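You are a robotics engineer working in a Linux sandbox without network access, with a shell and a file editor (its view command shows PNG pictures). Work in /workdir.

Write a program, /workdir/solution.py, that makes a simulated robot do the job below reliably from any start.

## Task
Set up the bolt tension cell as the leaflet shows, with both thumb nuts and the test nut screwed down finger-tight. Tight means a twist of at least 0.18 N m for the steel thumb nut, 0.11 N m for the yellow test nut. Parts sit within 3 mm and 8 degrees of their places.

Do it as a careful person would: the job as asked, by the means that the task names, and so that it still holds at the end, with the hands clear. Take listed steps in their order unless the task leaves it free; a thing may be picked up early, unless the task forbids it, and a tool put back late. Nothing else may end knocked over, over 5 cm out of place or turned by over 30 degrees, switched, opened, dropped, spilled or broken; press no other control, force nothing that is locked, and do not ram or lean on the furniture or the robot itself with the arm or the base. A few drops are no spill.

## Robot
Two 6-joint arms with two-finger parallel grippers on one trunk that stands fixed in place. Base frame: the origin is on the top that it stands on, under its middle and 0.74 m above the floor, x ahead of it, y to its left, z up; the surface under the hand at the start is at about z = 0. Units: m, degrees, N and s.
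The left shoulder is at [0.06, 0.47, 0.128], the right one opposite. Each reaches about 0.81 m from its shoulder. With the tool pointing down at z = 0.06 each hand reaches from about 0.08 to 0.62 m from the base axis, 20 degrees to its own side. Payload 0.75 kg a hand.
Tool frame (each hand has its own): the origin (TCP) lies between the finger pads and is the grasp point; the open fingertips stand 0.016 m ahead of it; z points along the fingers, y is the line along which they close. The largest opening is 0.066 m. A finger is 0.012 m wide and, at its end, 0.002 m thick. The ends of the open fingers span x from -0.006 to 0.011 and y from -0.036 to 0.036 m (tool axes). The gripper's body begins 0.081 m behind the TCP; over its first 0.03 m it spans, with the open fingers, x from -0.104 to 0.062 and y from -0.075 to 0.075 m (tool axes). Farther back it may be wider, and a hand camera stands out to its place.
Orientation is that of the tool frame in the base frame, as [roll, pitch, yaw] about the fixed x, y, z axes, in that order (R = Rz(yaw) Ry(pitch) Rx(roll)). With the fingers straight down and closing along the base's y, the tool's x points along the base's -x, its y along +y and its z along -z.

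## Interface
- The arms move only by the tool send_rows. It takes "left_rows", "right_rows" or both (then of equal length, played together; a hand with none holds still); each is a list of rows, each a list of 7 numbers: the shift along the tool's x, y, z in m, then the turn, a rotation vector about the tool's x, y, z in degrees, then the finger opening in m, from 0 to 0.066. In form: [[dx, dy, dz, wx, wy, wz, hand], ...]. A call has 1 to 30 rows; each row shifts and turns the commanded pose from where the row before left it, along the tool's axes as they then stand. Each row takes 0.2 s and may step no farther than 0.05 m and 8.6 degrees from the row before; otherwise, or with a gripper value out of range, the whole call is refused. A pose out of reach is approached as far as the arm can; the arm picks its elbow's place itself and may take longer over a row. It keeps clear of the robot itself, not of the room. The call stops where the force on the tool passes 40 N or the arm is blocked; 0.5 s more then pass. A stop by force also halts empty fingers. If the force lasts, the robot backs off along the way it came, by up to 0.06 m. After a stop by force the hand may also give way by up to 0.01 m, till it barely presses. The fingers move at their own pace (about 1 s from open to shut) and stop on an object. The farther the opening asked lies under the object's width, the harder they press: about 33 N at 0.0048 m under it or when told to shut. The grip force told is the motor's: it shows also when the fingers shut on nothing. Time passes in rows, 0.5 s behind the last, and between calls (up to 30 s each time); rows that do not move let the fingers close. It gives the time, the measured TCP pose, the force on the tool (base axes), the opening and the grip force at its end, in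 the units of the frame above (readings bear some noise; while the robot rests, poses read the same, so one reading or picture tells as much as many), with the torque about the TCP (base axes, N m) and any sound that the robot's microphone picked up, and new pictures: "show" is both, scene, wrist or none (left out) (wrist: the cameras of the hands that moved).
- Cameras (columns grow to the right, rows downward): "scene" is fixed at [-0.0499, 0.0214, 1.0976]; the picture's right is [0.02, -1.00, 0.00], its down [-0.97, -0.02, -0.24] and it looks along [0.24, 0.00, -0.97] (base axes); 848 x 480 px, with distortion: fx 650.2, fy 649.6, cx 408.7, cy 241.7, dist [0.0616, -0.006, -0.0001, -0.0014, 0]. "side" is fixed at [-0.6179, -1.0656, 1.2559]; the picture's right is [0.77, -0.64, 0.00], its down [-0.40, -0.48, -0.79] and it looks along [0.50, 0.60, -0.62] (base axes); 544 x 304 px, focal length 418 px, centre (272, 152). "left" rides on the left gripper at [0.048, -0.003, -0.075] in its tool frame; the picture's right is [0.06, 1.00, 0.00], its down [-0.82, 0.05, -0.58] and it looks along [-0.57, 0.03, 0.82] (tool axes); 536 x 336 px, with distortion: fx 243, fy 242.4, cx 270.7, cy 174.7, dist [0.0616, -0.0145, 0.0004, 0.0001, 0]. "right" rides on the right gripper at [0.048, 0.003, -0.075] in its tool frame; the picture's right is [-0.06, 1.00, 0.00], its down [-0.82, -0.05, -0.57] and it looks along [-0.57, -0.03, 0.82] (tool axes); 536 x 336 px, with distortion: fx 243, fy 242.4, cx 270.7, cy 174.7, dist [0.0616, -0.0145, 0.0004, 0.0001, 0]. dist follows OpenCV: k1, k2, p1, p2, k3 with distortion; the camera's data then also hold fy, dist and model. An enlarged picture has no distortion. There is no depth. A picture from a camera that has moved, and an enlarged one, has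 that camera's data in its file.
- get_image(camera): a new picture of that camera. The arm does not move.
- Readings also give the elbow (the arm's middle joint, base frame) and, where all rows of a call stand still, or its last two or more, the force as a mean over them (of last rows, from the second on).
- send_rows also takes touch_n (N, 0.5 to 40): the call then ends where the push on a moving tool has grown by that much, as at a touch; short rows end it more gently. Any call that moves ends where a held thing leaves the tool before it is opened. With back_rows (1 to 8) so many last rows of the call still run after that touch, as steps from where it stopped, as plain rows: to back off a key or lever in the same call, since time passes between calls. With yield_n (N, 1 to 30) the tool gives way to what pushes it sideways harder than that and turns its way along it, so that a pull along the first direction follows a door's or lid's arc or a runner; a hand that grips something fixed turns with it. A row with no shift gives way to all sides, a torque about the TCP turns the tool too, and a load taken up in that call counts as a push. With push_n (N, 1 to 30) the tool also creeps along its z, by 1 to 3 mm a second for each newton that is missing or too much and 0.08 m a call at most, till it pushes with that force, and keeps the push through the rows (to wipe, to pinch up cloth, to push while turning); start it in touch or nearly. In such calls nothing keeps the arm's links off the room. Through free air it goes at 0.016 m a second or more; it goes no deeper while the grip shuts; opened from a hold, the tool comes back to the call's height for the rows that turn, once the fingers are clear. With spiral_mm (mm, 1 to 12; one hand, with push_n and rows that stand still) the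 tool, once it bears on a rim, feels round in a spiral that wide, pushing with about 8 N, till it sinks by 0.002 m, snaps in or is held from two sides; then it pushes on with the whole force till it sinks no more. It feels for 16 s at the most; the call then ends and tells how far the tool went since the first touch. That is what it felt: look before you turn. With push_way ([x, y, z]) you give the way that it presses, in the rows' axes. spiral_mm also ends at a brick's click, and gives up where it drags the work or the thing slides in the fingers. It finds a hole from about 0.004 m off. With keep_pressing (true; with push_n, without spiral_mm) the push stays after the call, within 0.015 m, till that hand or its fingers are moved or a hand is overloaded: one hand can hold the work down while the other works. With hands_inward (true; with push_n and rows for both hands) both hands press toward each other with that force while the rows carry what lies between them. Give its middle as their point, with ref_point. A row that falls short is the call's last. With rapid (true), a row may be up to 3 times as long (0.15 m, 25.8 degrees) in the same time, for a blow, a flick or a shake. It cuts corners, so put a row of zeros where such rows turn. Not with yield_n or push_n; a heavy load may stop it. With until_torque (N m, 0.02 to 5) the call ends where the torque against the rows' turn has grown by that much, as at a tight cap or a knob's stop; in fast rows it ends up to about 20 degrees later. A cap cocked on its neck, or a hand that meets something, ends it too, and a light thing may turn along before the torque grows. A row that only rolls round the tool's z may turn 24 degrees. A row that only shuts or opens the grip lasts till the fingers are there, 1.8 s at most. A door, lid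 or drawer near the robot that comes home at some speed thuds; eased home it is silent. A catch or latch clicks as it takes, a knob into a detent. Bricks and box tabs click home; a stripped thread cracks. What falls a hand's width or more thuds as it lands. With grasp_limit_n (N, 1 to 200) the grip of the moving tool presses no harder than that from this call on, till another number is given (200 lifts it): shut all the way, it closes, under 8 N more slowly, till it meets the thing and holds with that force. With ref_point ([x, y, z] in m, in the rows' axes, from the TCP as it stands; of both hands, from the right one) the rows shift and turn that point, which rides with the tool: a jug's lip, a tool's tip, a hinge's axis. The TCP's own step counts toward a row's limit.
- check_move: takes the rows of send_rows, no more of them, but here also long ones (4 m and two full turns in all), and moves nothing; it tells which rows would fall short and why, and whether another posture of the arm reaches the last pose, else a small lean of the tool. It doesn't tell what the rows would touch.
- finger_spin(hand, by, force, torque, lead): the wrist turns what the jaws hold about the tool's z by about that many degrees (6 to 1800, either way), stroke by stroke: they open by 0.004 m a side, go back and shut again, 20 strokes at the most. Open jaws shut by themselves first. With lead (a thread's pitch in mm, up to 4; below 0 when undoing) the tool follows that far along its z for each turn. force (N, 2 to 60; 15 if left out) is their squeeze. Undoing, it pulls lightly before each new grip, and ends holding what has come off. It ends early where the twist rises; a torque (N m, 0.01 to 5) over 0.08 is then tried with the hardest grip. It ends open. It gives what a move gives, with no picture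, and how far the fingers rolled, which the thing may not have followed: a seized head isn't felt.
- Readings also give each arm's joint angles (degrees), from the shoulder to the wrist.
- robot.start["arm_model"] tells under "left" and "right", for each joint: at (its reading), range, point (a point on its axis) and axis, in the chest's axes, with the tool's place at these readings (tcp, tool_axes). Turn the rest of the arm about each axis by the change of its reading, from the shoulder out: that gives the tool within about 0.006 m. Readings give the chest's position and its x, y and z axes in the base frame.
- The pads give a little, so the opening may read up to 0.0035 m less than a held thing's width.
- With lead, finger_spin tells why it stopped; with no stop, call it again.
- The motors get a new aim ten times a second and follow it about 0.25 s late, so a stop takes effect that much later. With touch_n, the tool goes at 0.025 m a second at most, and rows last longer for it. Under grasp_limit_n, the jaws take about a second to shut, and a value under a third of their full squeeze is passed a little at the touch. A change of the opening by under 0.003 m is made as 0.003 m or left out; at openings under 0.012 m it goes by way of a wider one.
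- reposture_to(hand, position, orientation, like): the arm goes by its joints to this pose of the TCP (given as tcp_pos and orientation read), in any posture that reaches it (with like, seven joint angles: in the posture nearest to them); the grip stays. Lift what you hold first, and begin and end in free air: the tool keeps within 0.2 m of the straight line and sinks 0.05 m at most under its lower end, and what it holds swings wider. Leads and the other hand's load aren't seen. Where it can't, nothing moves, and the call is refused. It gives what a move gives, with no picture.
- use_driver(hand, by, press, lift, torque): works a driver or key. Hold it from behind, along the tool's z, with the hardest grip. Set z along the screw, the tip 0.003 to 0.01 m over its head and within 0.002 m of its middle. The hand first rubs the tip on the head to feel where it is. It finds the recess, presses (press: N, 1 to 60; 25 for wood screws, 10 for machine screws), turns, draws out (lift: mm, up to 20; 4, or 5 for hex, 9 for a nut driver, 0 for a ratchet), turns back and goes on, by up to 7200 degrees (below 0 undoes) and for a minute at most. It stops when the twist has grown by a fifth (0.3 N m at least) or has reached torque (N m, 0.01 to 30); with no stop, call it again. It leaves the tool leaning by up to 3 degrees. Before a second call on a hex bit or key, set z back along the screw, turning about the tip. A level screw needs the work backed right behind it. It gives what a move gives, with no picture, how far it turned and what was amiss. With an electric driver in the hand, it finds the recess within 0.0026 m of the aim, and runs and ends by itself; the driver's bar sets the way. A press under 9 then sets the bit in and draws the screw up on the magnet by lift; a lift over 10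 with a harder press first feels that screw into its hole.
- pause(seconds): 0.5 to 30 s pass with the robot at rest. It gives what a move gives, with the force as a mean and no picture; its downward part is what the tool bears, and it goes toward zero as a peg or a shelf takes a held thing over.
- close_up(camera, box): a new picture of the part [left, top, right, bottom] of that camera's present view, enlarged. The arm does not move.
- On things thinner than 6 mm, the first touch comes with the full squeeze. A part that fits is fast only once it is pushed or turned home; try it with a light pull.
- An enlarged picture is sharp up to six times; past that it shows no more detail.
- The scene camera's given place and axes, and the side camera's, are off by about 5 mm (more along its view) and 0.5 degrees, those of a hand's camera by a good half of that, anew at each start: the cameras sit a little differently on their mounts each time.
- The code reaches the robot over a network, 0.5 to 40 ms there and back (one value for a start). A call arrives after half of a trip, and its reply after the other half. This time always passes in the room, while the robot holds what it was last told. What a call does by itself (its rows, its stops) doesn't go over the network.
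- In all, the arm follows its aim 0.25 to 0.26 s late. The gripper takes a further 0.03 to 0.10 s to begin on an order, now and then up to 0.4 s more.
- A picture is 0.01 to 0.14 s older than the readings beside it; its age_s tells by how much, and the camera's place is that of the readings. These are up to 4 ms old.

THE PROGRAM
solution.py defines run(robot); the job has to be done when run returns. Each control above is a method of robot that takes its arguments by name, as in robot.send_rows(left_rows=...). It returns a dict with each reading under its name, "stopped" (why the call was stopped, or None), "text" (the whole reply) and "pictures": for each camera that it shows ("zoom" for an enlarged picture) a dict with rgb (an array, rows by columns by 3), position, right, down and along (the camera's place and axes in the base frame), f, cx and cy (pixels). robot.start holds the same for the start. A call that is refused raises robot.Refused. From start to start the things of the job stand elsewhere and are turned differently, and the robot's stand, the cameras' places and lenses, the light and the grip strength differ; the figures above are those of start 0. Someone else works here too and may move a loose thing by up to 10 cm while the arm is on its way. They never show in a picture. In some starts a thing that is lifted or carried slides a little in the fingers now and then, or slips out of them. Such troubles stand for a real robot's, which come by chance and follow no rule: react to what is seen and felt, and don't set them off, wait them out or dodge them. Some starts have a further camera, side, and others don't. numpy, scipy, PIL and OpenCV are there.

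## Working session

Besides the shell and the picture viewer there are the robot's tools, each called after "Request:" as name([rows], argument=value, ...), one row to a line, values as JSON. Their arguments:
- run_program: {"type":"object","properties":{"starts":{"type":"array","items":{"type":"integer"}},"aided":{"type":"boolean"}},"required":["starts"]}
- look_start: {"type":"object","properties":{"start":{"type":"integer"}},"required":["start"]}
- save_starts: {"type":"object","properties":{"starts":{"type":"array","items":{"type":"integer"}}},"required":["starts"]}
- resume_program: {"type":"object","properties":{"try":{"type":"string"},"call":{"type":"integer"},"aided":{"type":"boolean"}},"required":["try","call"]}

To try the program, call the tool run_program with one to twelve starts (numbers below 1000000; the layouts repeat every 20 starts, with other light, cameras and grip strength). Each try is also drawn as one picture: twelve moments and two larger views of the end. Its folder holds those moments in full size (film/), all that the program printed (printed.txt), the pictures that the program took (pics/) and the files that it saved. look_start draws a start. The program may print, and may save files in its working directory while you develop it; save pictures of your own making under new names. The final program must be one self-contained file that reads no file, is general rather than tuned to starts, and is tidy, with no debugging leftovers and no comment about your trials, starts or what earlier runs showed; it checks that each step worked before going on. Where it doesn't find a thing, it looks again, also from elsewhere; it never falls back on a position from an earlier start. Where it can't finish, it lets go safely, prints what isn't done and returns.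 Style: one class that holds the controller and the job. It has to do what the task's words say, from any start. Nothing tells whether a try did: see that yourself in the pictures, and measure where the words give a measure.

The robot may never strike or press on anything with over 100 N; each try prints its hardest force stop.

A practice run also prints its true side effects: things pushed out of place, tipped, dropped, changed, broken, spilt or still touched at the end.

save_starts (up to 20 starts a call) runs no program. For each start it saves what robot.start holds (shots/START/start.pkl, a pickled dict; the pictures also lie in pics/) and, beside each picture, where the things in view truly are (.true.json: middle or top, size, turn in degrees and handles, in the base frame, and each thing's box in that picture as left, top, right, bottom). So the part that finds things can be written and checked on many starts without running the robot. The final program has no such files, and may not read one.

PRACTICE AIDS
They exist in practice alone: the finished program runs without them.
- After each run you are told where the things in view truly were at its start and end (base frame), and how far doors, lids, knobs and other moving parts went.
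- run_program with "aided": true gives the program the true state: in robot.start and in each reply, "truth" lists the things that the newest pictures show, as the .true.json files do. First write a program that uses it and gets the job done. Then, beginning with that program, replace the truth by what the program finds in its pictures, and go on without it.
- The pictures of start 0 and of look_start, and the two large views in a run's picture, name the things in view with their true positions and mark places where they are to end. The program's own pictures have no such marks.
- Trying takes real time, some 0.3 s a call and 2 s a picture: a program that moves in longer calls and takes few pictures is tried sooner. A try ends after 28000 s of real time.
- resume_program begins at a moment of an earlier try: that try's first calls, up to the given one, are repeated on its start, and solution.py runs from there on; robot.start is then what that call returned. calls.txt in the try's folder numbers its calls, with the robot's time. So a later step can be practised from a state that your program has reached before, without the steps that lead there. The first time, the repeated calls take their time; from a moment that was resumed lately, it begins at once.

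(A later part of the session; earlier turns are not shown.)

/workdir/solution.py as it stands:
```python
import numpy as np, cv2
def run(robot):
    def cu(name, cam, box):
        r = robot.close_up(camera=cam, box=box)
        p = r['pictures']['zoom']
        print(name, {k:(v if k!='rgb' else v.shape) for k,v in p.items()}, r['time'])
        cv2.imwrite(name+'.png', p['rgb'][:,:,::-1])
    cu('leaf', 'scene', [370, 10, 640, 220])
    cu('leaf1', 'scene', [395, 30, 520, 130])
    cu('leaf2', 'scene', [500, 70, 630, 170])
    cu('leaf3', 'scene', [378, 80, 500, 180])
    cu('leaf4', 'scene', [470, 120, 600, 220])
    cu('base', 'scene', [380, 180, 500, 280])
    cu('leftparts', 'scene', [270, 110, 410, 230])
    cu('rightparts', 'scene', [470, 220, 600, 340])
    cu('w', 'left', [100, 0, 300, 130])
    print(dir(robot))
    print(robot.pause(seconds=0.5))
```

Request:
run_program(starts=[2], aided=true)

```text
start 2: the program crashed; ended at 0 s after 1 calls; force stops 0; side effects: none; picture: runs/002_start2/film.png
truly, at the start (base frame, m): bolt head holder middle [0.273, 0.329, 0.024], turned 153.0 degrees; yellow test bolt middle [0.416, 0.117, 0.046], turned 95.0 degrees; load cell ring middle [0.419, 0.369, 0.023], turned -147.0 degrees; cell spacer sleeve middle [0.316, 0.209, 0.031], turned -13.0 degrees; cell spacer sleeve middle [0.233, -0.241, 0.031], turned -20.0 degrees; bearing plate middle [0.365, -0.135, 0.025], turned -90.0 degrees; brass bolt bush middle [0.328, 0.379, 0.024], turned -153.0 degrees; hardened washer middle [0.27, -0.085, 0.023], turned -90.0 degrees; steel thumb nut middle [0.207, 0.364, 0.02], turned 54.0 degrees; steel thumb nut middle [0.203, -0.124, 0.02], turned -14.0 degrees; yellow test nut middle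 [0.417, -0.211, 0.017], turned 88.0 degrees; orange cloth middle [0.279, -0.432, 0.022], its own corners [[0.346, -0.405, 0.017], [0.326, -0.517, 0.022], [0.333, -0.461, 0.052], [0.242, -0.346, 0.001]], 22% lying open; tension cell base middle [0.31, 0.065, 0.05], turned -90.0 degrees; tension cell work board middle [0.31, 0.065, 0.013], turned -90.0 degrees; tension cell leaflet middle [0.545, 0.065, 0.133], turned -90.0 degrees
truly, at the end (base frame, m): bolt head holder middle [0.273, 0.329, 0.024], turned 153.0 degrees; yellow test bolt middle [0.416, 0.117, 0.046], turned 95.0 degrees; load cell ring middle [0.419, 0.369, 0.023], turned -147.0 degrees; cell spacer sleeve middle [0.316, 0.209, 0.031], turned -13.0 degrees; cell spacer sleeve middle [0.233, -0.241, 0.031], turned -20.0 degrees; bearing plate middle [0.365, -0.135, 0.025], turned -90.0 degrees; brass bolt bush middle [0.328, 0.379, 0.024], turned -153.0 degrees; hardened washer middle [0.27, -0.085, 0.023], turned -90.0 degrees; steel thumb nut middle [0.207, 0.364, 0.02], turned 54.0 degrees; steel thumb nut middle [0.203, -0.124, 0.02], turned -14.0 degrees; yellow test nut middle [0.417, -0.211, 0.017], turned 88.0 degrees; orange cloth middle [0.279, -0.432, 0.022], its own corners [[0.346, -0.405, 0.017], [0.326, -0.517, 0.022], [0.333, -0.461, 0.052], [0.242, -0.346, 0.001]], 22% lying open; tension cell base middle [0.31, 0.065, 0.05], turned -90.0 degrees; tension cell work board middle [0.31, 0.065, 0.013], turned -90.0 degrees; tension cell leaflet middle [0.545, 0.065, 0.133], turned -90.0 degrees
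Traceback (most recent call last):
  File "solution.py", line 8, in run
    cu('leaf', 'scene', [370, 10, 640, 220])
    ~~^^^^^^^^^^^^^^^^^^^^^^^^^^^^^^^^^^^^^^
  File "solution.py", line 6, in cu
    print(name, {k:(v if k!='rgb' else v.shape) for k,v in p.items()}, r['time'])
                                                                       ~^^^^^^^^
KeyError: 'time'
```

```bash
cd /workdir; sed -i "s/, r\['time'\])/, list(r))/" solution.py; ls -R runs | head -30
```

```text
runs:
002_start2

runs/002_start2:
calls.txt
film
film.png
pics
printed.txt
solution.py

runs/002_start2/film:
00_0s.png
01_0s.png
02_0s.png
03_0s.png
04_0s.png
05_0s.png
06_0s.png
07_0s.png
08_0s.png
09_0s.png
10_0s.png
11_0s.png

runs/002_start2/pics:
000_left.json
000_left.png
000_right.json
000_right.png
```

Request:
run_program(starts=[2], aided=true)

```text
start 2: the program ran to its end; ended at 1 s after 10 calls; force stops 0; side effects: none; picture: runs/003_start2/film.png
truly, at the start (base frame, m): bolt head holder middle [0.273, 0.329, 0.024], turned 153.0 degrees; yellow test bolt middle [0.416, 0.117, 0.046], turned 95.0 degrees; load cell ring middle [0.419, 0.369, 0.023], turned -147.0 degrees; cell spacer sleeve middle [0.316, 0.209, 0.031], turned -13.0 degrees; cell spacer sleeve middle [0.233, -0.241, 0.031], turned -20.0 degrees; bearing plate middle [0.365, -0.135, 0.025], turned -90.0 degrees; brass bolt bush middle [0.328, 0.379, 0.024], turned -153.0 degrees; hardened washer middle [0.27, -0.085, 0.023], turned -90.0 degrees; steel thumb nut middle [0.207, 0.364, 0.02], turned 54.0 degrees; steel thumb nut middle [0.203, -0.124, 0.02], turned -14.0 degrees; yellow test nut middle [0.417, -0.211, 0.017], turned 88.0 degrees; orange cloth middle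 [0.279, -0.432, 0.022], its own corners [[0.346, -0.405, 0.017], [0.326, -0.517, 0.022], [0.333, -0.461, 0.052], [0.242, -0.346, 0.001]], 22% lying open; tension cell base middle [0.31, 0.065, 0.05], turned -90.0 degrees; tension cell work board middle [0.31, 0.065, 0.013], turned -90.0 degrees; tension cell leaflet middle [0.545, 0.065, 0.133], turned -90.0 degrees
truly, at the end (base frame, m): bolt head holder middle [0.273, 0.329, 0.024], turned 153.0 degrees; yellow test bolt middle [0.416, 0.117, 0.046], turned 95.0 degrees; load cell ring middle [0.419, 0.369, 0.023], turned -147.0 degrees; cell spacer sleeve middle [0.316, 0.209, 0.031], turned -13.0 degrees; cell spacer sleeve middle [0.233, -0.241, 0.031], turned -20.0 degrees; bearing plate middle [0.365, -0.135, 0.025], turned -90.0 degrees; brass bolt bush middle [0.328, 0.379, 0.024], turned -153.0 degrees; hardened washer middle [0.27, -0.085, 0.023], turned -90.0 degrees; steel thumb nut middle [0.207, 0.364, 0.02], turned 54.0 degrees; steel thumb nut middle [0.203, -0.124, 0.02], turned -14.0 degrees; yellow test nut middle [0.417, -0.211, 0.017], turned 88.0 degrees; orange cloth middle [0.279, -0.432, 0.022], its own corners [[0.346, -0.405, 0.017], [0.326, -0.517, 0.022], [0.333, -0.461, 0.052], [0.242, -0.346, 0.001]], 22% lying open; tension cell base middle [0.31, 0.065, 0.05], turned -90.0 degrees; tension cell work board middle [0.31, 0.065, 0.013], turned -90.0 degrees; tension cell leaflet middle [0.545, 0.065, 0.133], turned -90.0 degrees
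 -0.0, 0.1281], 'chest axes': [[1.0, 0.0, 0.0], [0.0, 1.0, 0.0], [0.0, 0.0, 1.0]], 'truth': [{'name': 'bolt head holder', 'centre': [0.273, 0.329, 0.024], 'size': [0.036, 0.028, 0.024], 'yaw': 153.0, 'tilt': 0, 'foot_top_z': [0.012, 0.036]}, {'name': 'yellow test bolt', 'centre': [0.416, 0.117, 0.046], 'size': [0.018, 0.021, 0.068], 'yaw': 95.0, 'tilt': 0, 'foot_top_z': [0.012, 0.08]}, {'name': 'load cell ring', 'centre': [0.419, 0.369, 0.023], 'size': [0.043, 0.043, 0.022], 'yaw': -147.0, 'tilt': 0, 'foot_top_z': [0.012, 0.034]}, {'name': 'cell spacer sleeve', 'centre': [0.316, 0.209, 0.031], 'size': [0.018, 0.018, 0.037], 'yaw': -13.0, 'tilt': 0, 'foot_top_z': [0.012, 0.049]}, {'name': 'cell spacer sleeve', 'centre': [0.233, -0.241, 0.031], 'size': [0.018, 0.018, 0.037], 'yaw': -20.0, 'tilt': 0, 'foot_top_z': [0.012, 0.049]}, {'name': 'bearing plate', 'centre': [0.365, -0.135, 0.025], 'size': [0.14, 0.04, 0.01], 'yaw': -90.0, 'tilt': 0, 'foot_top_z': [0.02, 0.03]}, {'name': 'brass bolt bush', 'centre': [0.328, 0.379, 0.024], 'size': [0.022, 0.022, 0.024], 'yaw': -153.0, 'tilt': 0, 'foot_top_z': [0.012, 0.036]}, {'name': 'hardened washer', 'centre': [0.27, -0.085, 0.023], 'size': [0.027, 0.027, 0.004], 'yaw': -90.0, 'tilt': 0, 'foot_top_z': [0.021, 0.025]}, {'name': 'steel thumb nut', 'centre': [0.207, 0.364, 0.02], 'size': [0.026, 0.026, 0.015], 'yaw': 54.0, 'tilt': 0, 'foot_top_z': [0.012, 0.027]}, {'name': 'steel thumb nut', 'centre': [0.203, -0.124, 0.02], 'size': [0.026, 0.026, 0.015], 'yaw': -14.0, 'tilt': 0, 'foot_top_z': [0.012, 0.027]}, {'name': 'yellow test nut', 'centre': [0.417, -0.211, 0.017], 'size': [0.018, 0.021, 0.011], 'yaw': 88.0, 'tilt': 0, 'foot_top_z': [0.012, 0.023]}, {'name': 'orange cloth', 'centre': [0.279, -0.432, 0.022], 'corners': [[0.256, -0.34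, 0.012], [0.179, -0.427, 0.004], [0.313, -0.523, 0.016], [0.346, -0.405, 0.017]], 'top_z': 0.059, 'own_corners': [[0.346, -0.405, 0.017], [0.326, -0.517, 0.022], [0.333, -0.461, 0.052], [0.242, -0.346, 0.001]], 'lies_open': 0.22}, {'name': 'tension cell base', 'centre': [0.31, 0.065, 0.05], 'size': [0.16, 0.09, 0.077], 'yaw': -90.0, 'tilt': 0, 'foot_top_z': [0.012, 0.089]}, {'name': 'tension cell work board', 'centre': [0.31, 0.065, 0.013], 'size': [0.8, 0.26, 0.026], 'yaw': -90.0, 'tilt': 0, 'foot_top_z': [0.0, 0.026]}, {'name': 'tension cell leaflet', 'centre': [0.545, 0.065, 0.133], 'size': [0.42, 0.193, 0.265], 'yaw': -90.0, 'tilt': 0, 'foot_top_z': [0.0, 0.265]}], 'pictures': {}}
```

```bash
cd /workdir; ls runs/003_start2 runs/003_start2/pics; cut -c1-420 runs/003_start2/printed.txt | head -12; cat runs/003_start2/calls.txt
```

```text
runs/003_start2:
base.png
calls.txt
film
film.png
leaf.png
leaf1.png
leaf2.png
leaf3.png
leaf4.png
leftparts.png
pics
printed.txt
rightparts.png
solution.py
w.png

runs/003_start2/pics:
000_left.json
000_left.png
000_right.json
000_right.png
000_scene.json
000_scene.png
000_side.json
000_side.png
001_zoom.json
001_zoom.png
002_zoom.json
002_zoom.png
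003_zoom.json
003_zoom.png
004_zoom.json
004_zoom.png
005_zoom.json
005_zoom.png
006_zoom.json
006_zoom.png
007_zoom.json
007_zoom.png
008_zoom.json
008_zoom.png
009_zoom.json
009_zoom.png
leaf {'position': array([0.1464, 0.0569, 1.1618]), 'right': array([ 0.4264, -0.9045,  0.    ]), 'down': array([-0.8989, -0.4237, -0.1114]), 'along': array([ 0.1008,  0.0475, -0.9938]), 'f': 1248.7, 'cx': 203.0, 'cy': 531.7, 'age_s': 0.122, 'rgb': (482, 848, 3)} ['stopped', 'text', '2.32 times; it has an f, cx and cy of its own', 'truth', 'pictures']
leaf1 {'position': array([0.1464, 0.0569, 1.1618]), 'right': array([ 0.4264, -0.9045,  0.    ]), 'down': array([-0.8989, -0.4237, -0.1114]), 'along': array([ 0.1008,  0.0475, -0.9938]), 'f': 2630.1, 'cx': 186.4, 'cy': 1025.5, 'age_s': 0.139, 'rgb': (482, 848, 3)} ['stopped', 'text', '4.89 times; it has an f, cx and cy of its own', 'truth', 'pictures']
leaf2 {'position': array([0.1464, 0.0569, 1.1618]), 'right': array([ 0.4264, -0.9045,  0.    ]), 'down': array([-0.8989, -0.4237, -0.1114]), 'along': array([ 0.1008,  0.0475, -0.9938]), 'f': 2606.5, 'cx': -326.5, 'cy': 825.9, 'age_s': 0.122, 'rgb': (482, 848, 3)} ['stopped', 'text', '4.84 times; it has an f, cx and cy of its own', 'truth', 'pictures']
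leaf3 {'position': array([0.1464, 0.0569, 1.1618]), 'right': array([ 0.4264, -0.9045,  0.    ]), 'down': array([-0.8989, -0.4237, -0.1114]), 'along': array([ 0.1008,  0.0475, -0.9938]), 'f': 2612.8, 'cx': 277.0, 'cy': 781.0, 'age_s': 0.119, 'rgb': (482, 848, 3)} ['stopped', 'text', '4.85 times; it has an f, cx and cy of its own', 'truth', 'pictures']
leaf4 {'position': array([0.1464, 0.0569, 1.1618]), 'right': array([ 0.4264, -0.9045,  0.    ]), 'down': array([-0.8989, -0.4237, -0.1114]), 'along': array([ 0.1008,  0.0475, -0.9938]), 'f': 2600.1, 'cx': -183.1, 'cy': 586.1, 'age_s': 0.125, 'rgb': (482, 848, 3)} ['stopped', 'text', '4.83 times; it has an f, cx and cy of its own', 'truth', 'pictures']
base {'position': array([0.1464, 0.0569, 1.1618]), 'right': array([ 0.4264, -0.9045,  0.    ]), 'down': array([-0.8989, -0.4237, -0.1114]), 'along': array([ 0.1008,  0.0475, -0.9938]), 'f': 2591.6, 'cx': 273.3, 'cy': 297.1, 'age_s': 0.132, 'rgb': (482, 848, 3)} ['stopped', 'text', '4.81 times; it has an f, cx and cy of its own', 'truth', 'pictures']
leftparts {'position': array([0.1464, 0.0569, 1.1618]), 'right': array([ 0.4264, -0.9045,  0.    ]), 'down': array([-0.8989, -0.4237, -0.1114]), 'along': array([ 0.1008,  0.0475, -0.9938]), 'f': 2166.2, 'cx': 698.9, 'cy': 528.5, 'age_s': 0.115, 'rgb': (482, 848, 3)} ['stopped', 'text', '4.02 times; it has an f, cx and cy of its own', 'truth', 'pictures']
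rightparts {'position': array([0.1464, 0.0569, 1.1618]), 'right': array([ 0.4264, -0.9045,  0.    ]), 'down': array([-0.8989, -0.4237, -0.1114]), 'along': array([ 0.1008,  0.0475, -0.9938]), 'f': 2164.6, 'cx': -81.4, 'cy': 87.1, 'age_s': 0.132, 'rgb': (482, 848, 3)} ['stopped', 'text', '4.02 times; it has an f, cx and cy of its own', 'truth', 'pictures']
w {'position': array([0.3006, 0.3925, 0.3353]), 'right': array([-0.0588,  0.9983,  0.0026]), 'down': array([0.8209, 0.0469, 0.5691]), 'along': array([ 0.568 ,  0.0355, -0.8223]), 'f': 635.5, 'cx': 447.0, 'cy': 446.0, 'age_s': 0.119, 'rgb': (332, 536, 3)} ['stopped', 'text', '2.62 times; it has an f, cx and cy of its own', 'truth', 'pictures']
['Refused', '__class__', '__delattr__', '__dict__', '__dir__', '__doc__', '__eq__', '__firstlineno__', '__format__', '__ge__', '__getattr__', '__getattribute__', '__getstate__', '__gt__', '__hash__', '__init__', '__init_subclass__', '__le__', '__lt__', '__module__', '__ne__', '__new__', '__reduce__', '__reduce_ex__', '__repr__', '__setattr__', '__sizeof__', '__static_attributes__', '__str__', '__subclasshook__', '__w
{'stopped': None, 'text': 'time: 1.4\nleft_tcp_pos: [0.3486, 0.3953, 0.2604]\nleft_orientation: [179.8, -0.4, -180.0]\nleft_contact_force: [-0.1, 0.1, -0.8]\nleft_mean force: [-0.49, -0.18, -0.39]\nleft_moment: [0.0, -0.04, -0.01]\nleft_grip_width: 0.066\nleft_grip_force: 0.1\nleft_joint angles: [14.6, -11.0, 0.0, 96.0, -0.1, 95.6, 14.5]\nleft_elbow: [0.0609, 0.47, 0.4341]\nright_tcp_pos: [0.3959, -0.4696, 0.2044]\nr
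1 0.0 s close_up
2 0.1 s close_up
3 0.1 s close_up
4 0.2 s close_up
5 0.2 s close_up
6 0.2 s close_up
7 0.3 s close_up
8 0.3 s close_up
9 0.4 s close_up
10 1.4 s pause
```

View /workdir/runs/003_start2/leaf.png

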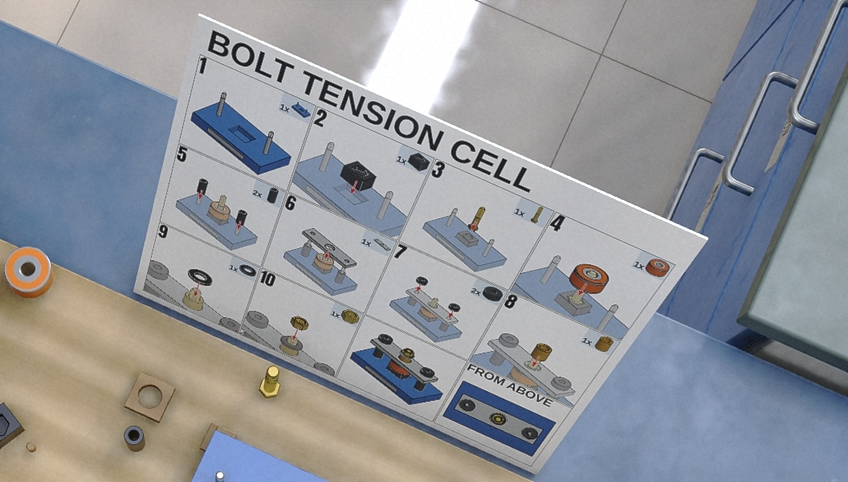

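```bash
cd /workdir; cat > tmp/rect.py <<'EOF'
import cv2,numpy as np,json
d='runs/003_start2/pics/'
J=[json.load(open(d+f'00{i}_zoom.json')) for i in range(1,6)]
I=[cv2.imread(d+f'00{i}_zoom.png') for i in range(1,6)]
K=lambda j:np.array([[j['f'],0,j['cx']],[0,j['f'],j['cy']],[0,0,1]])
W,H=1680,1300
H0=cv2.getPerspectiveTransform(np.float32([[199,14],[707,237],[535,473],[134,292]]),np.float32([[0,0],[W,0],[W,H],[0,H]]))
out=cv2.warpPerspective(I[0],H0,(W,H),flags=cv2.INTER_CUBIC).astype(float)*0.01; w=np.ones((H,W))*0.01
for j,i in zip(J[1:],I[1:]):
    M=H0@K(J[0])@np.linalg.inv(K(j))
    m=cv2.warpPerspective(np.ones(i.shape[:2]),M,(W,H)); m=cv2.erode(m,np.ones((7,7)))
    out+=cv2.warpPerspective(i,M,(W,H),flags=cv2.INTER_CUBIC)*m[...,None]; w+=m
cv2.imwrite('tmp/leaf.png',out/w[...,None])
EOF
python3 tmp/rect.py
```

```text
[ WARN:0@0.368] global loadsave.cpp:1063 imwrite_ Unsupported depth image for selected encoder is fallbacked to CV_8U.
```

View /workdir/tmp/leaf.png

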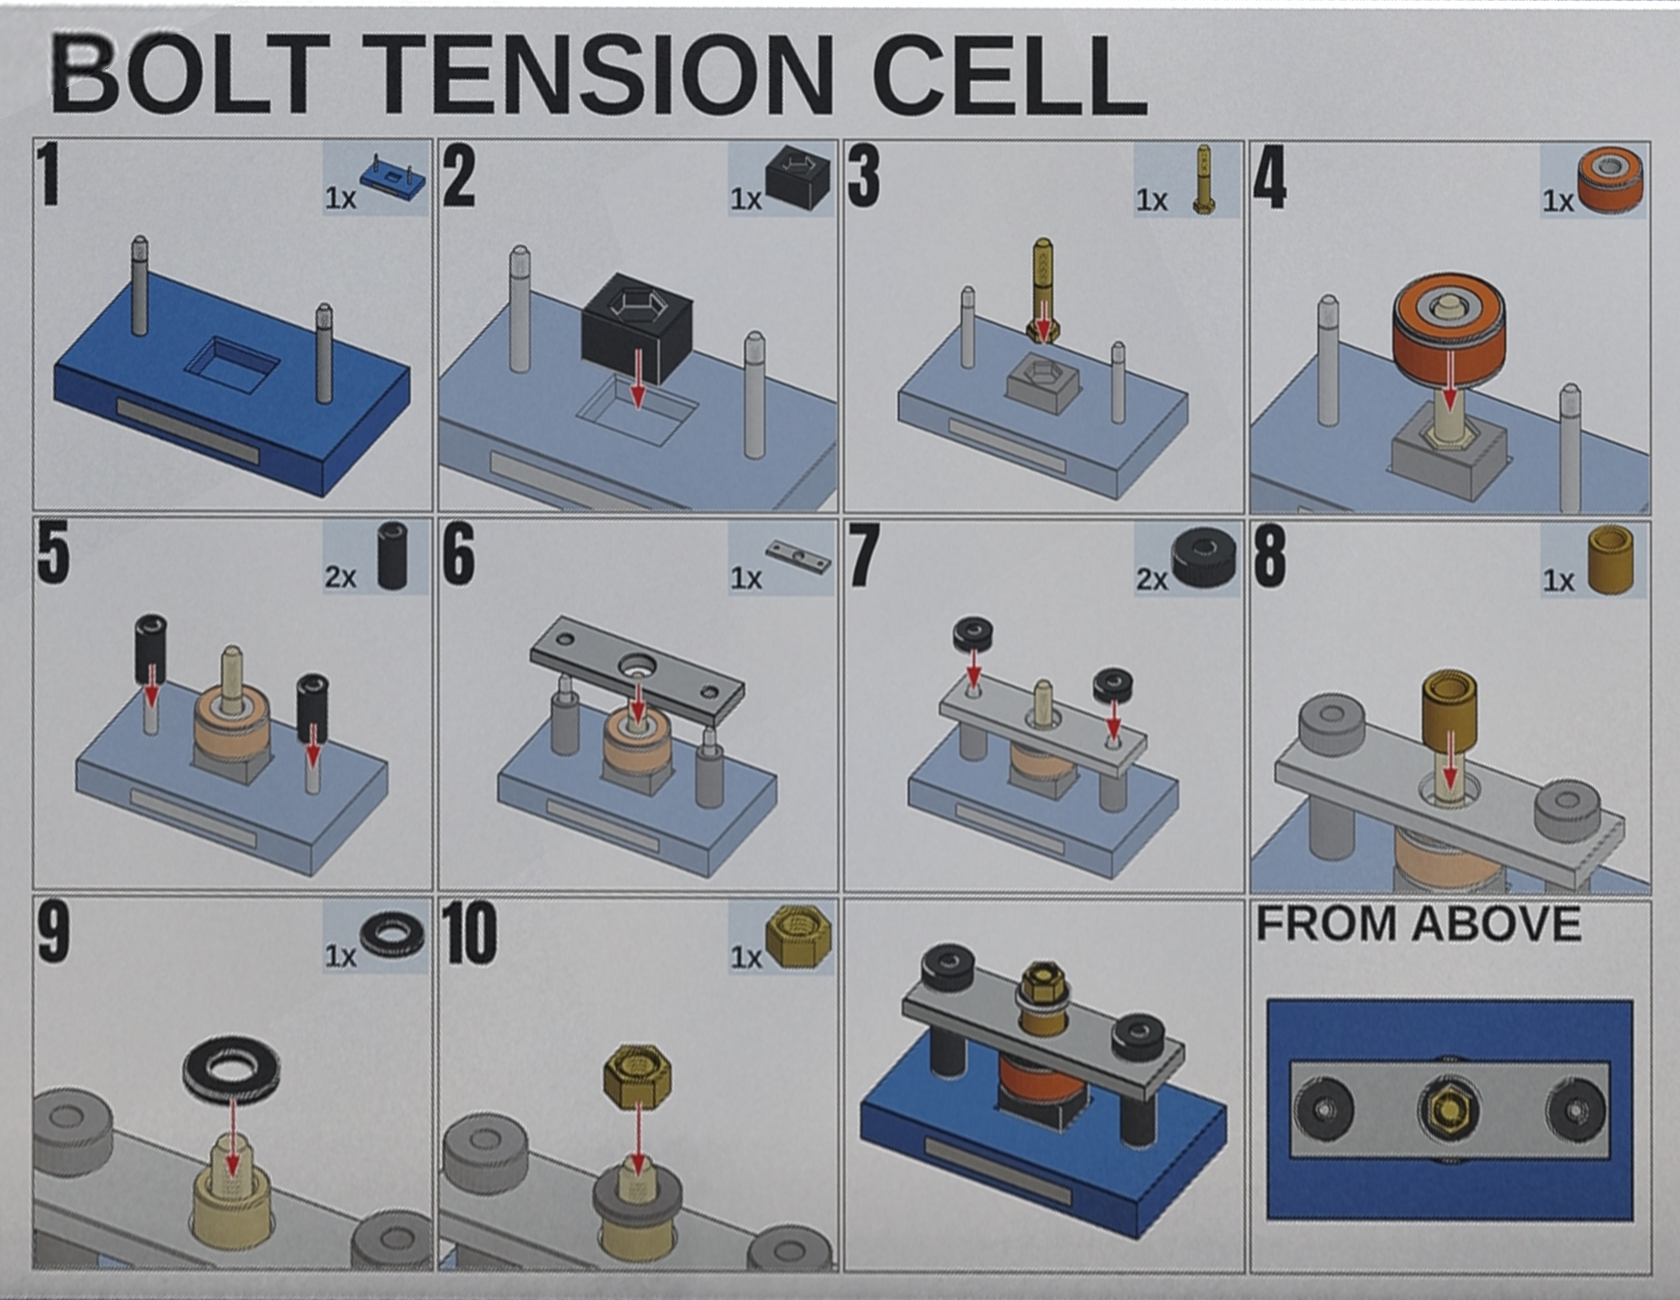

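```bash
cd /workdir; python3 -c "
import cv2,numpy as np
d='runs/003_start2/'
a=[cv2.imread(d+n+'.png') for n in ['base','leftparts','rightparts','w']]
a[3]=cv2.resize(a[3],(848,482))
cv2.imwrite('tmp/a.png',np.vstack([np.hstack(a[:2]),np.hstack(a[2:])]))"
```

```text
(no output)
```

View /workdir/tmp/a.png

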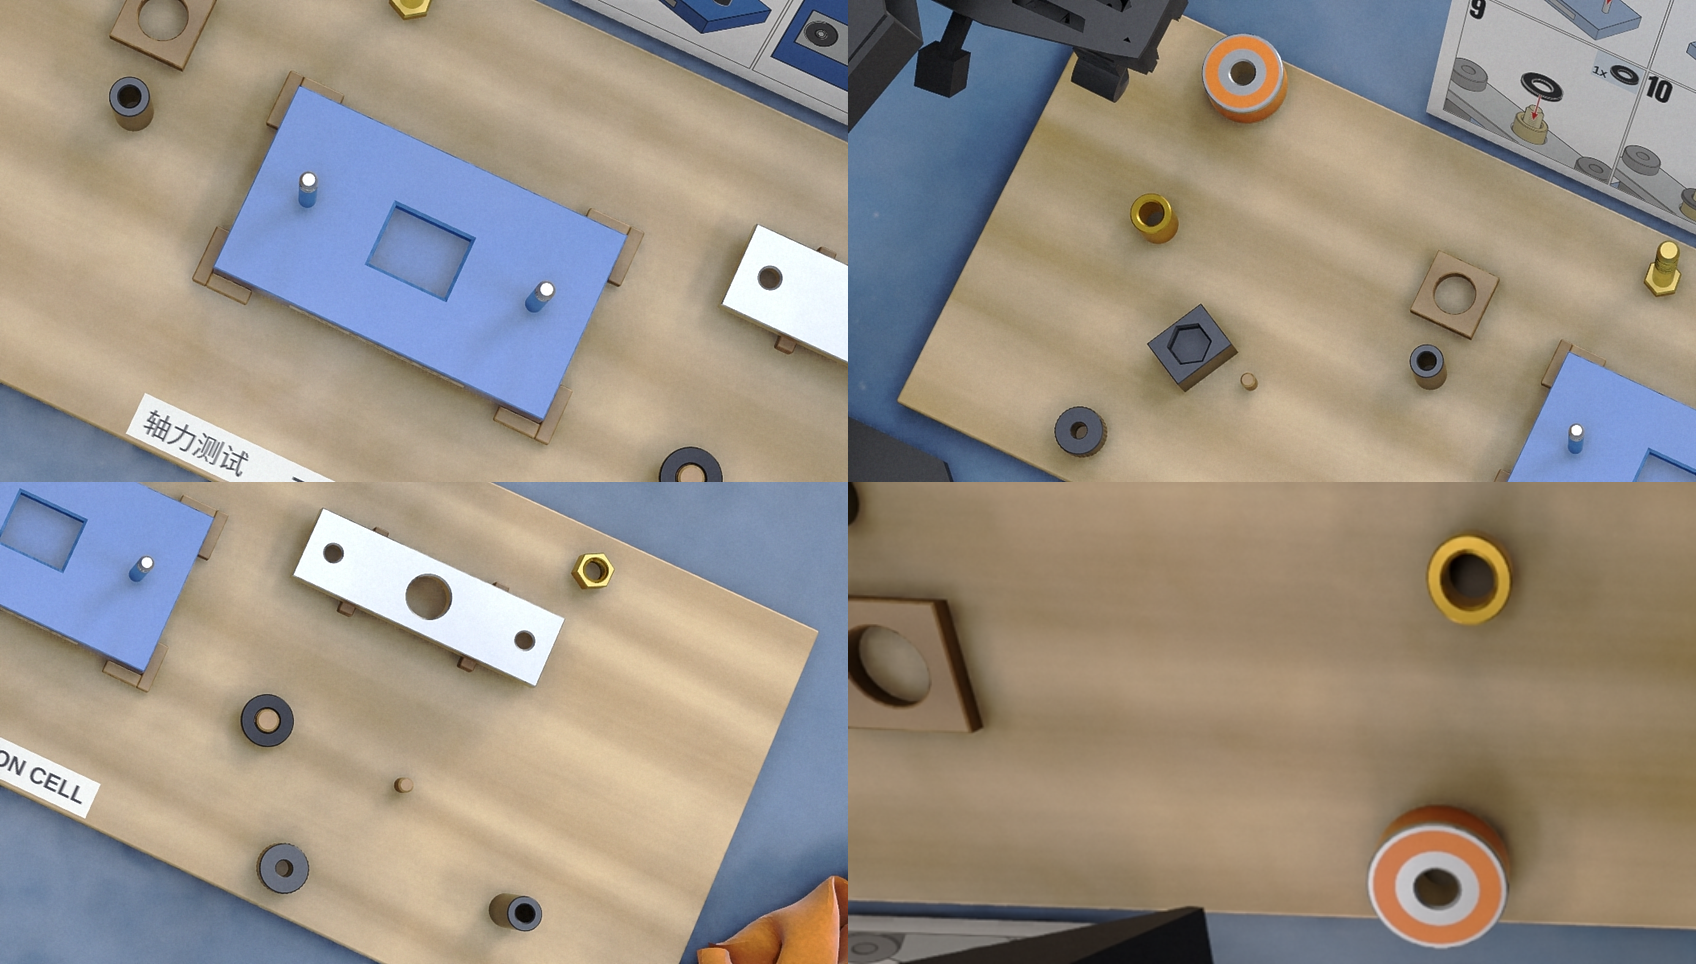

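```bash
cd /workdir
cat > solution.py <<'EOF'
import numpy as np, cv2, os, sys, time
from scipy.spatial.transform import Rotation as Ro
def run(robot):
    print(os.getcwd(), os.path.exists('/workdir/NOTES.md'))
    h='right'
    st={'r':robot.start}
    def pose(r): return np.array(r[h+'_tcp_pos']), Ro.from_euler('xyz',r[h+'_orientation'],degrees=True)
    def send(rows,tag,**k):
        t=time.time()
        r=robot.send_rows(**{h+'_rows':rows},**k); 
        p0,_=pose(st['r']); st['r']=r
        print(tag,'t',r['time'],'d',np.round((pose(r)[0]-p0)*1000,1),r[h+'_tcp_pos'],r[h+'_orientation'],r[h+'_contact_force'],r[h+'_joint angles'],r['stopped'],round(time.time()-t,2))
        return r
    Z=[0,0,0,0,0,0,0.066]
    r=send([Z],'zero'); print(r['text'])
    send([Z]*3,'zero')
    send([[0.02,0,0.02,0,0,0,0.066]]*3,'back,down 60')
    send([Z],'zero'); send([Z],'zero')
    for ax in range(3):
        for s in (1,-1):
            for i in range(6):
                row=list(Z); row[ax]=s*0.001
                send([row],f'ax{ax} {s}mm')
    for ax in range(3):
        for s in (1,-1):
            row=list(Z); row[ax]=s*0.01
            send([row],f'ax{ax} {s*10}mm')
    for ax in range(3,6):
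        for s in (1,1,1,-1,-1,-1):
            row=list(Z); row[ax]=s*1
            send([row],f'ax{ax} {s}deg')
    r=robot.check_move(right_rows=[[0,0.2,0,0,0,0,0.066],[0,0.2,0,0,0,0,0.066],[0,0.2,0,0,0,0,0.066]]); print(r)
EOF
```

```text
(no output)
```

Request:
run_program(starts=[3])

```text
start 3: the program ran to its end; ended at 49 s after 66 calls; force stops 0; side effects: none; picture: runs/004_start3/film.png
truly, at the start (base frame, m): bolt head holder middle [0.193, -0.027, 0.024], turned 88.0 degrees; yellow test bolt middle [0.42, 0.163, 0.046], turned -161.0 degrees; load cell ring middle [0.365, 0.286, 0.023], turned 18.0 degrees; cell spacer sleeve middle [0.232, 0.029, 0.031], turned -40.0 degrees; cell spacer sleeve middle [0.224, -0.384, 0.031], turned -50.0 degrees; bearing plate middle [0.365, -0.235, 0.025], turned -90.0 degrees; brass bolt bush middle [0.342, 0.349, 0.024], turned 26.0 degrees; hardened washer middle [0.27, -0.185, 0.023], turned -90.0 degrees; steel thumb nut middle [0.295, 0.362, 0.02], turned 126.0 degrees; steel thumb nut middle [0.259, -0.327, 0.02], turned -42.0 degrees; yellow test nut middle [0.415, -0.266, 0.017], turned -95.0 degrees; tension cell base middle [0.31, -0.035, 0.05], turned -90.0 degrees; tension cell work board middle [0.31, -0.035, 0.013], turned -90.0 degrees; tension cell leaflet middle [0.545, -0.035, 0.133], turned -90.0 degrees
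truly, at the end (base frame, m): bolt head holder middle [0.193, -0.027, 0.024], turned 88.0 degrees; yellow test bolt middle [0.42, 0.163, 0.046], turned -161.0 degrees; load cell ring middle [0.365, 0.286, 0.023], turned 18.0 degrees; cell spacer sleeve middle [0.232, 0.029, 0.031], turned -40.0 degrees; cell spacer sleeve middle [0.224, -0.384, 0.031], turned -50.0 degrees; bearing plate middle [0.365, -0.235, 0.025], turned -90.0 degrees; brass bolt bush middle [0.342, 0.349, 0.024], turned 26.0 degrees; hardened washer middle [0.27, -0.185, 0.023], turned -90.0 degrees; steel thumb nut middle [0.295, 0.362, 0.02], turned 126.0 degrees; steel thumb nut middle [0.259, -0.327, 0.02], turned -42.0 degrees; tension cell base middle [0.31, -0.035, 0.05], turned -90.0 degrees; tension cell work board middle [0.31, -0.035, 0.013], turned -90.0 degrees; tension cell leaflet middle [0.545, -0.035, 0.133], turned -90.0 degrees
0, 81.7, -1.0, 86.2, 59.2] None 0.45
ax3 -1deg t 39.1 d [-0.5  1.9 -3.9] [0.278, -0.1065, 0.1689] [-178.2, -0.3, -179.8] [1.8, 3.1, 1.2] [59.3, 14.3, 0.0, 82.5, -0.6, 84.9, 59.2] None 0.45
ax3 -1deg t 39.8 d [-0.7  0.6 -2.9] [0.2773, -0.1059, 0.166] [-178.6, -0.6, -179.8] [1.1, 3.9, 1.7] [59.2, 14.3, 0.0, 83.0, -0.1, 84.2, 59.0] None 0.44
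ax4 1deg t 40.6 d [ 0.1 -0.3 -1. ] [0.2774, -0.1062, 0.165] [-179.0, -1.4, -179.8] [2.2, 3.3, -0.1] [58.8, 14.3, 0.0, 83.2, 0.7, 84.1, 58.4] None 0.46
ax4 1deg t 41.3 d [-0.7 -1.2  0.3] [0.2767, -0.1074, 0.1653] [-179.0, -2.1, -179.8] [-1.0, -0.3, -0.8] [58.5, 14.3, 0.0, 83.2, 1.3, 84.5, 58.1] None 0.45
ax4 1deg t 42.0 d [-0.5 -1.1  2.7] [0.2762, -0.1085, 0.168] [-179.2, -3.4, -179.8] [-2.2, -2.1, -1.9] [58.0, 14.3, 0.0, 82.7, 2.5, 85.5, 57.5] None 0.71
ax4 -1deg t 42.8 d [1.7 0.2 0.1] [0.2779, -0.1083, 0.1681] [-179.3, -2.9, -179.8] [0.4, 1.0, 0.2] [57.9, 14.3, 0.0, 82.7, 2.1, 85.1, 57.5] None 0.45
ax4 -1deg t 43.5 d [-0.1  1.  -0.6] [0.2778, -0.1073, 0.1675] [-178.9, -1.8, -179.8] [1.7, 3.0, 1.2] [58.6, 14.3, 0.0, 82.8, 1.0, 84.7, 58.2] None 0.46
ax4 -1deg t 44.2 d [ 0.1  0.5 -2. ] [0.2779, -0.1068, 0.1655] [-178.8, -0.9, -179.8] [2.3, 3.2, 1.4] [59.0, 14.2, 0.0, 83.2, 0.1, 84.0, 58.7] None 0.45
ax5 1deg t 45.0 d [ 0.1 -0.1 -0.8] [0.278, -0.1069, 0.1647] [-178.7, -0.8, 179.3] [0.8, 1.7, 0.0] [59.0, 14.2, 0.0, 83.4, 0.1, 83.9, 59.6] None 0.44
ax5 1deg t 45.7 d [-0.1  0.   0.1] [0.2779, -0.1069, 0.1648] [-178.7, -0.8, 178.4] [2.0, 1.9, 0.1] [59.0, 14.2, 0.0, 83.4, 0.1, 83.9, 60.6] None 0.44
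ax5 1deg t 46.5 d [0. 0. 0.] [0.2779, -0.1069, 0.1648] [-178.7, -0.8, 177.3] [1.1, 1.6, 0.1] [59.0, 14.2, 0.0, 83.4, 0.1, 83.9, 61.6] None 0.44
ax5 -1deg t 47.2 d [ 0.  -0.1  0.1] [0.2779, -0.107, 0.1649] [-178.7, -0.8, 177.5] [1.8, 1.1, 0.0] [59.0, 14.2, 0.0, 83.4, 0.1, 83.9, 61.4] None 0.67
ax5 -1deg t 47.9 d [0. 0. 0.] [0.2779, -0.107, 0.1649] [-178.7, -0.8, 178.8] [1.0, 1.4, -0.1] [59.0, 14.2, 0.0, 83.4, 0.1, 83.9, 60.2] None 0.45
ax5 -1deg t 48.7 d [-0.1 -0.1  0.1] [0.2778, -0.1071, 0.165] [-178.7, -0.8, 179.5] [1.3, 1.9, 0.0] [59.0, 14.2, 0.0, 83.4, 0.1, 83.9, 59.4] None 0.48
{'stopped': None, 'text': 'right hand would fall short: row 1, 2, 3 (row 1: the arm is stretched; short by 0.055 m and 0.0 degrees; no clear posture reaches the last pose from here)', 'right hand would fall short': 'row 1, 2, 3 (row 1: the arm is stretched; short by 0.055 m and 0.0 degrees; no clear posture reaches the last pose from here)', 'pictures': {}}
```

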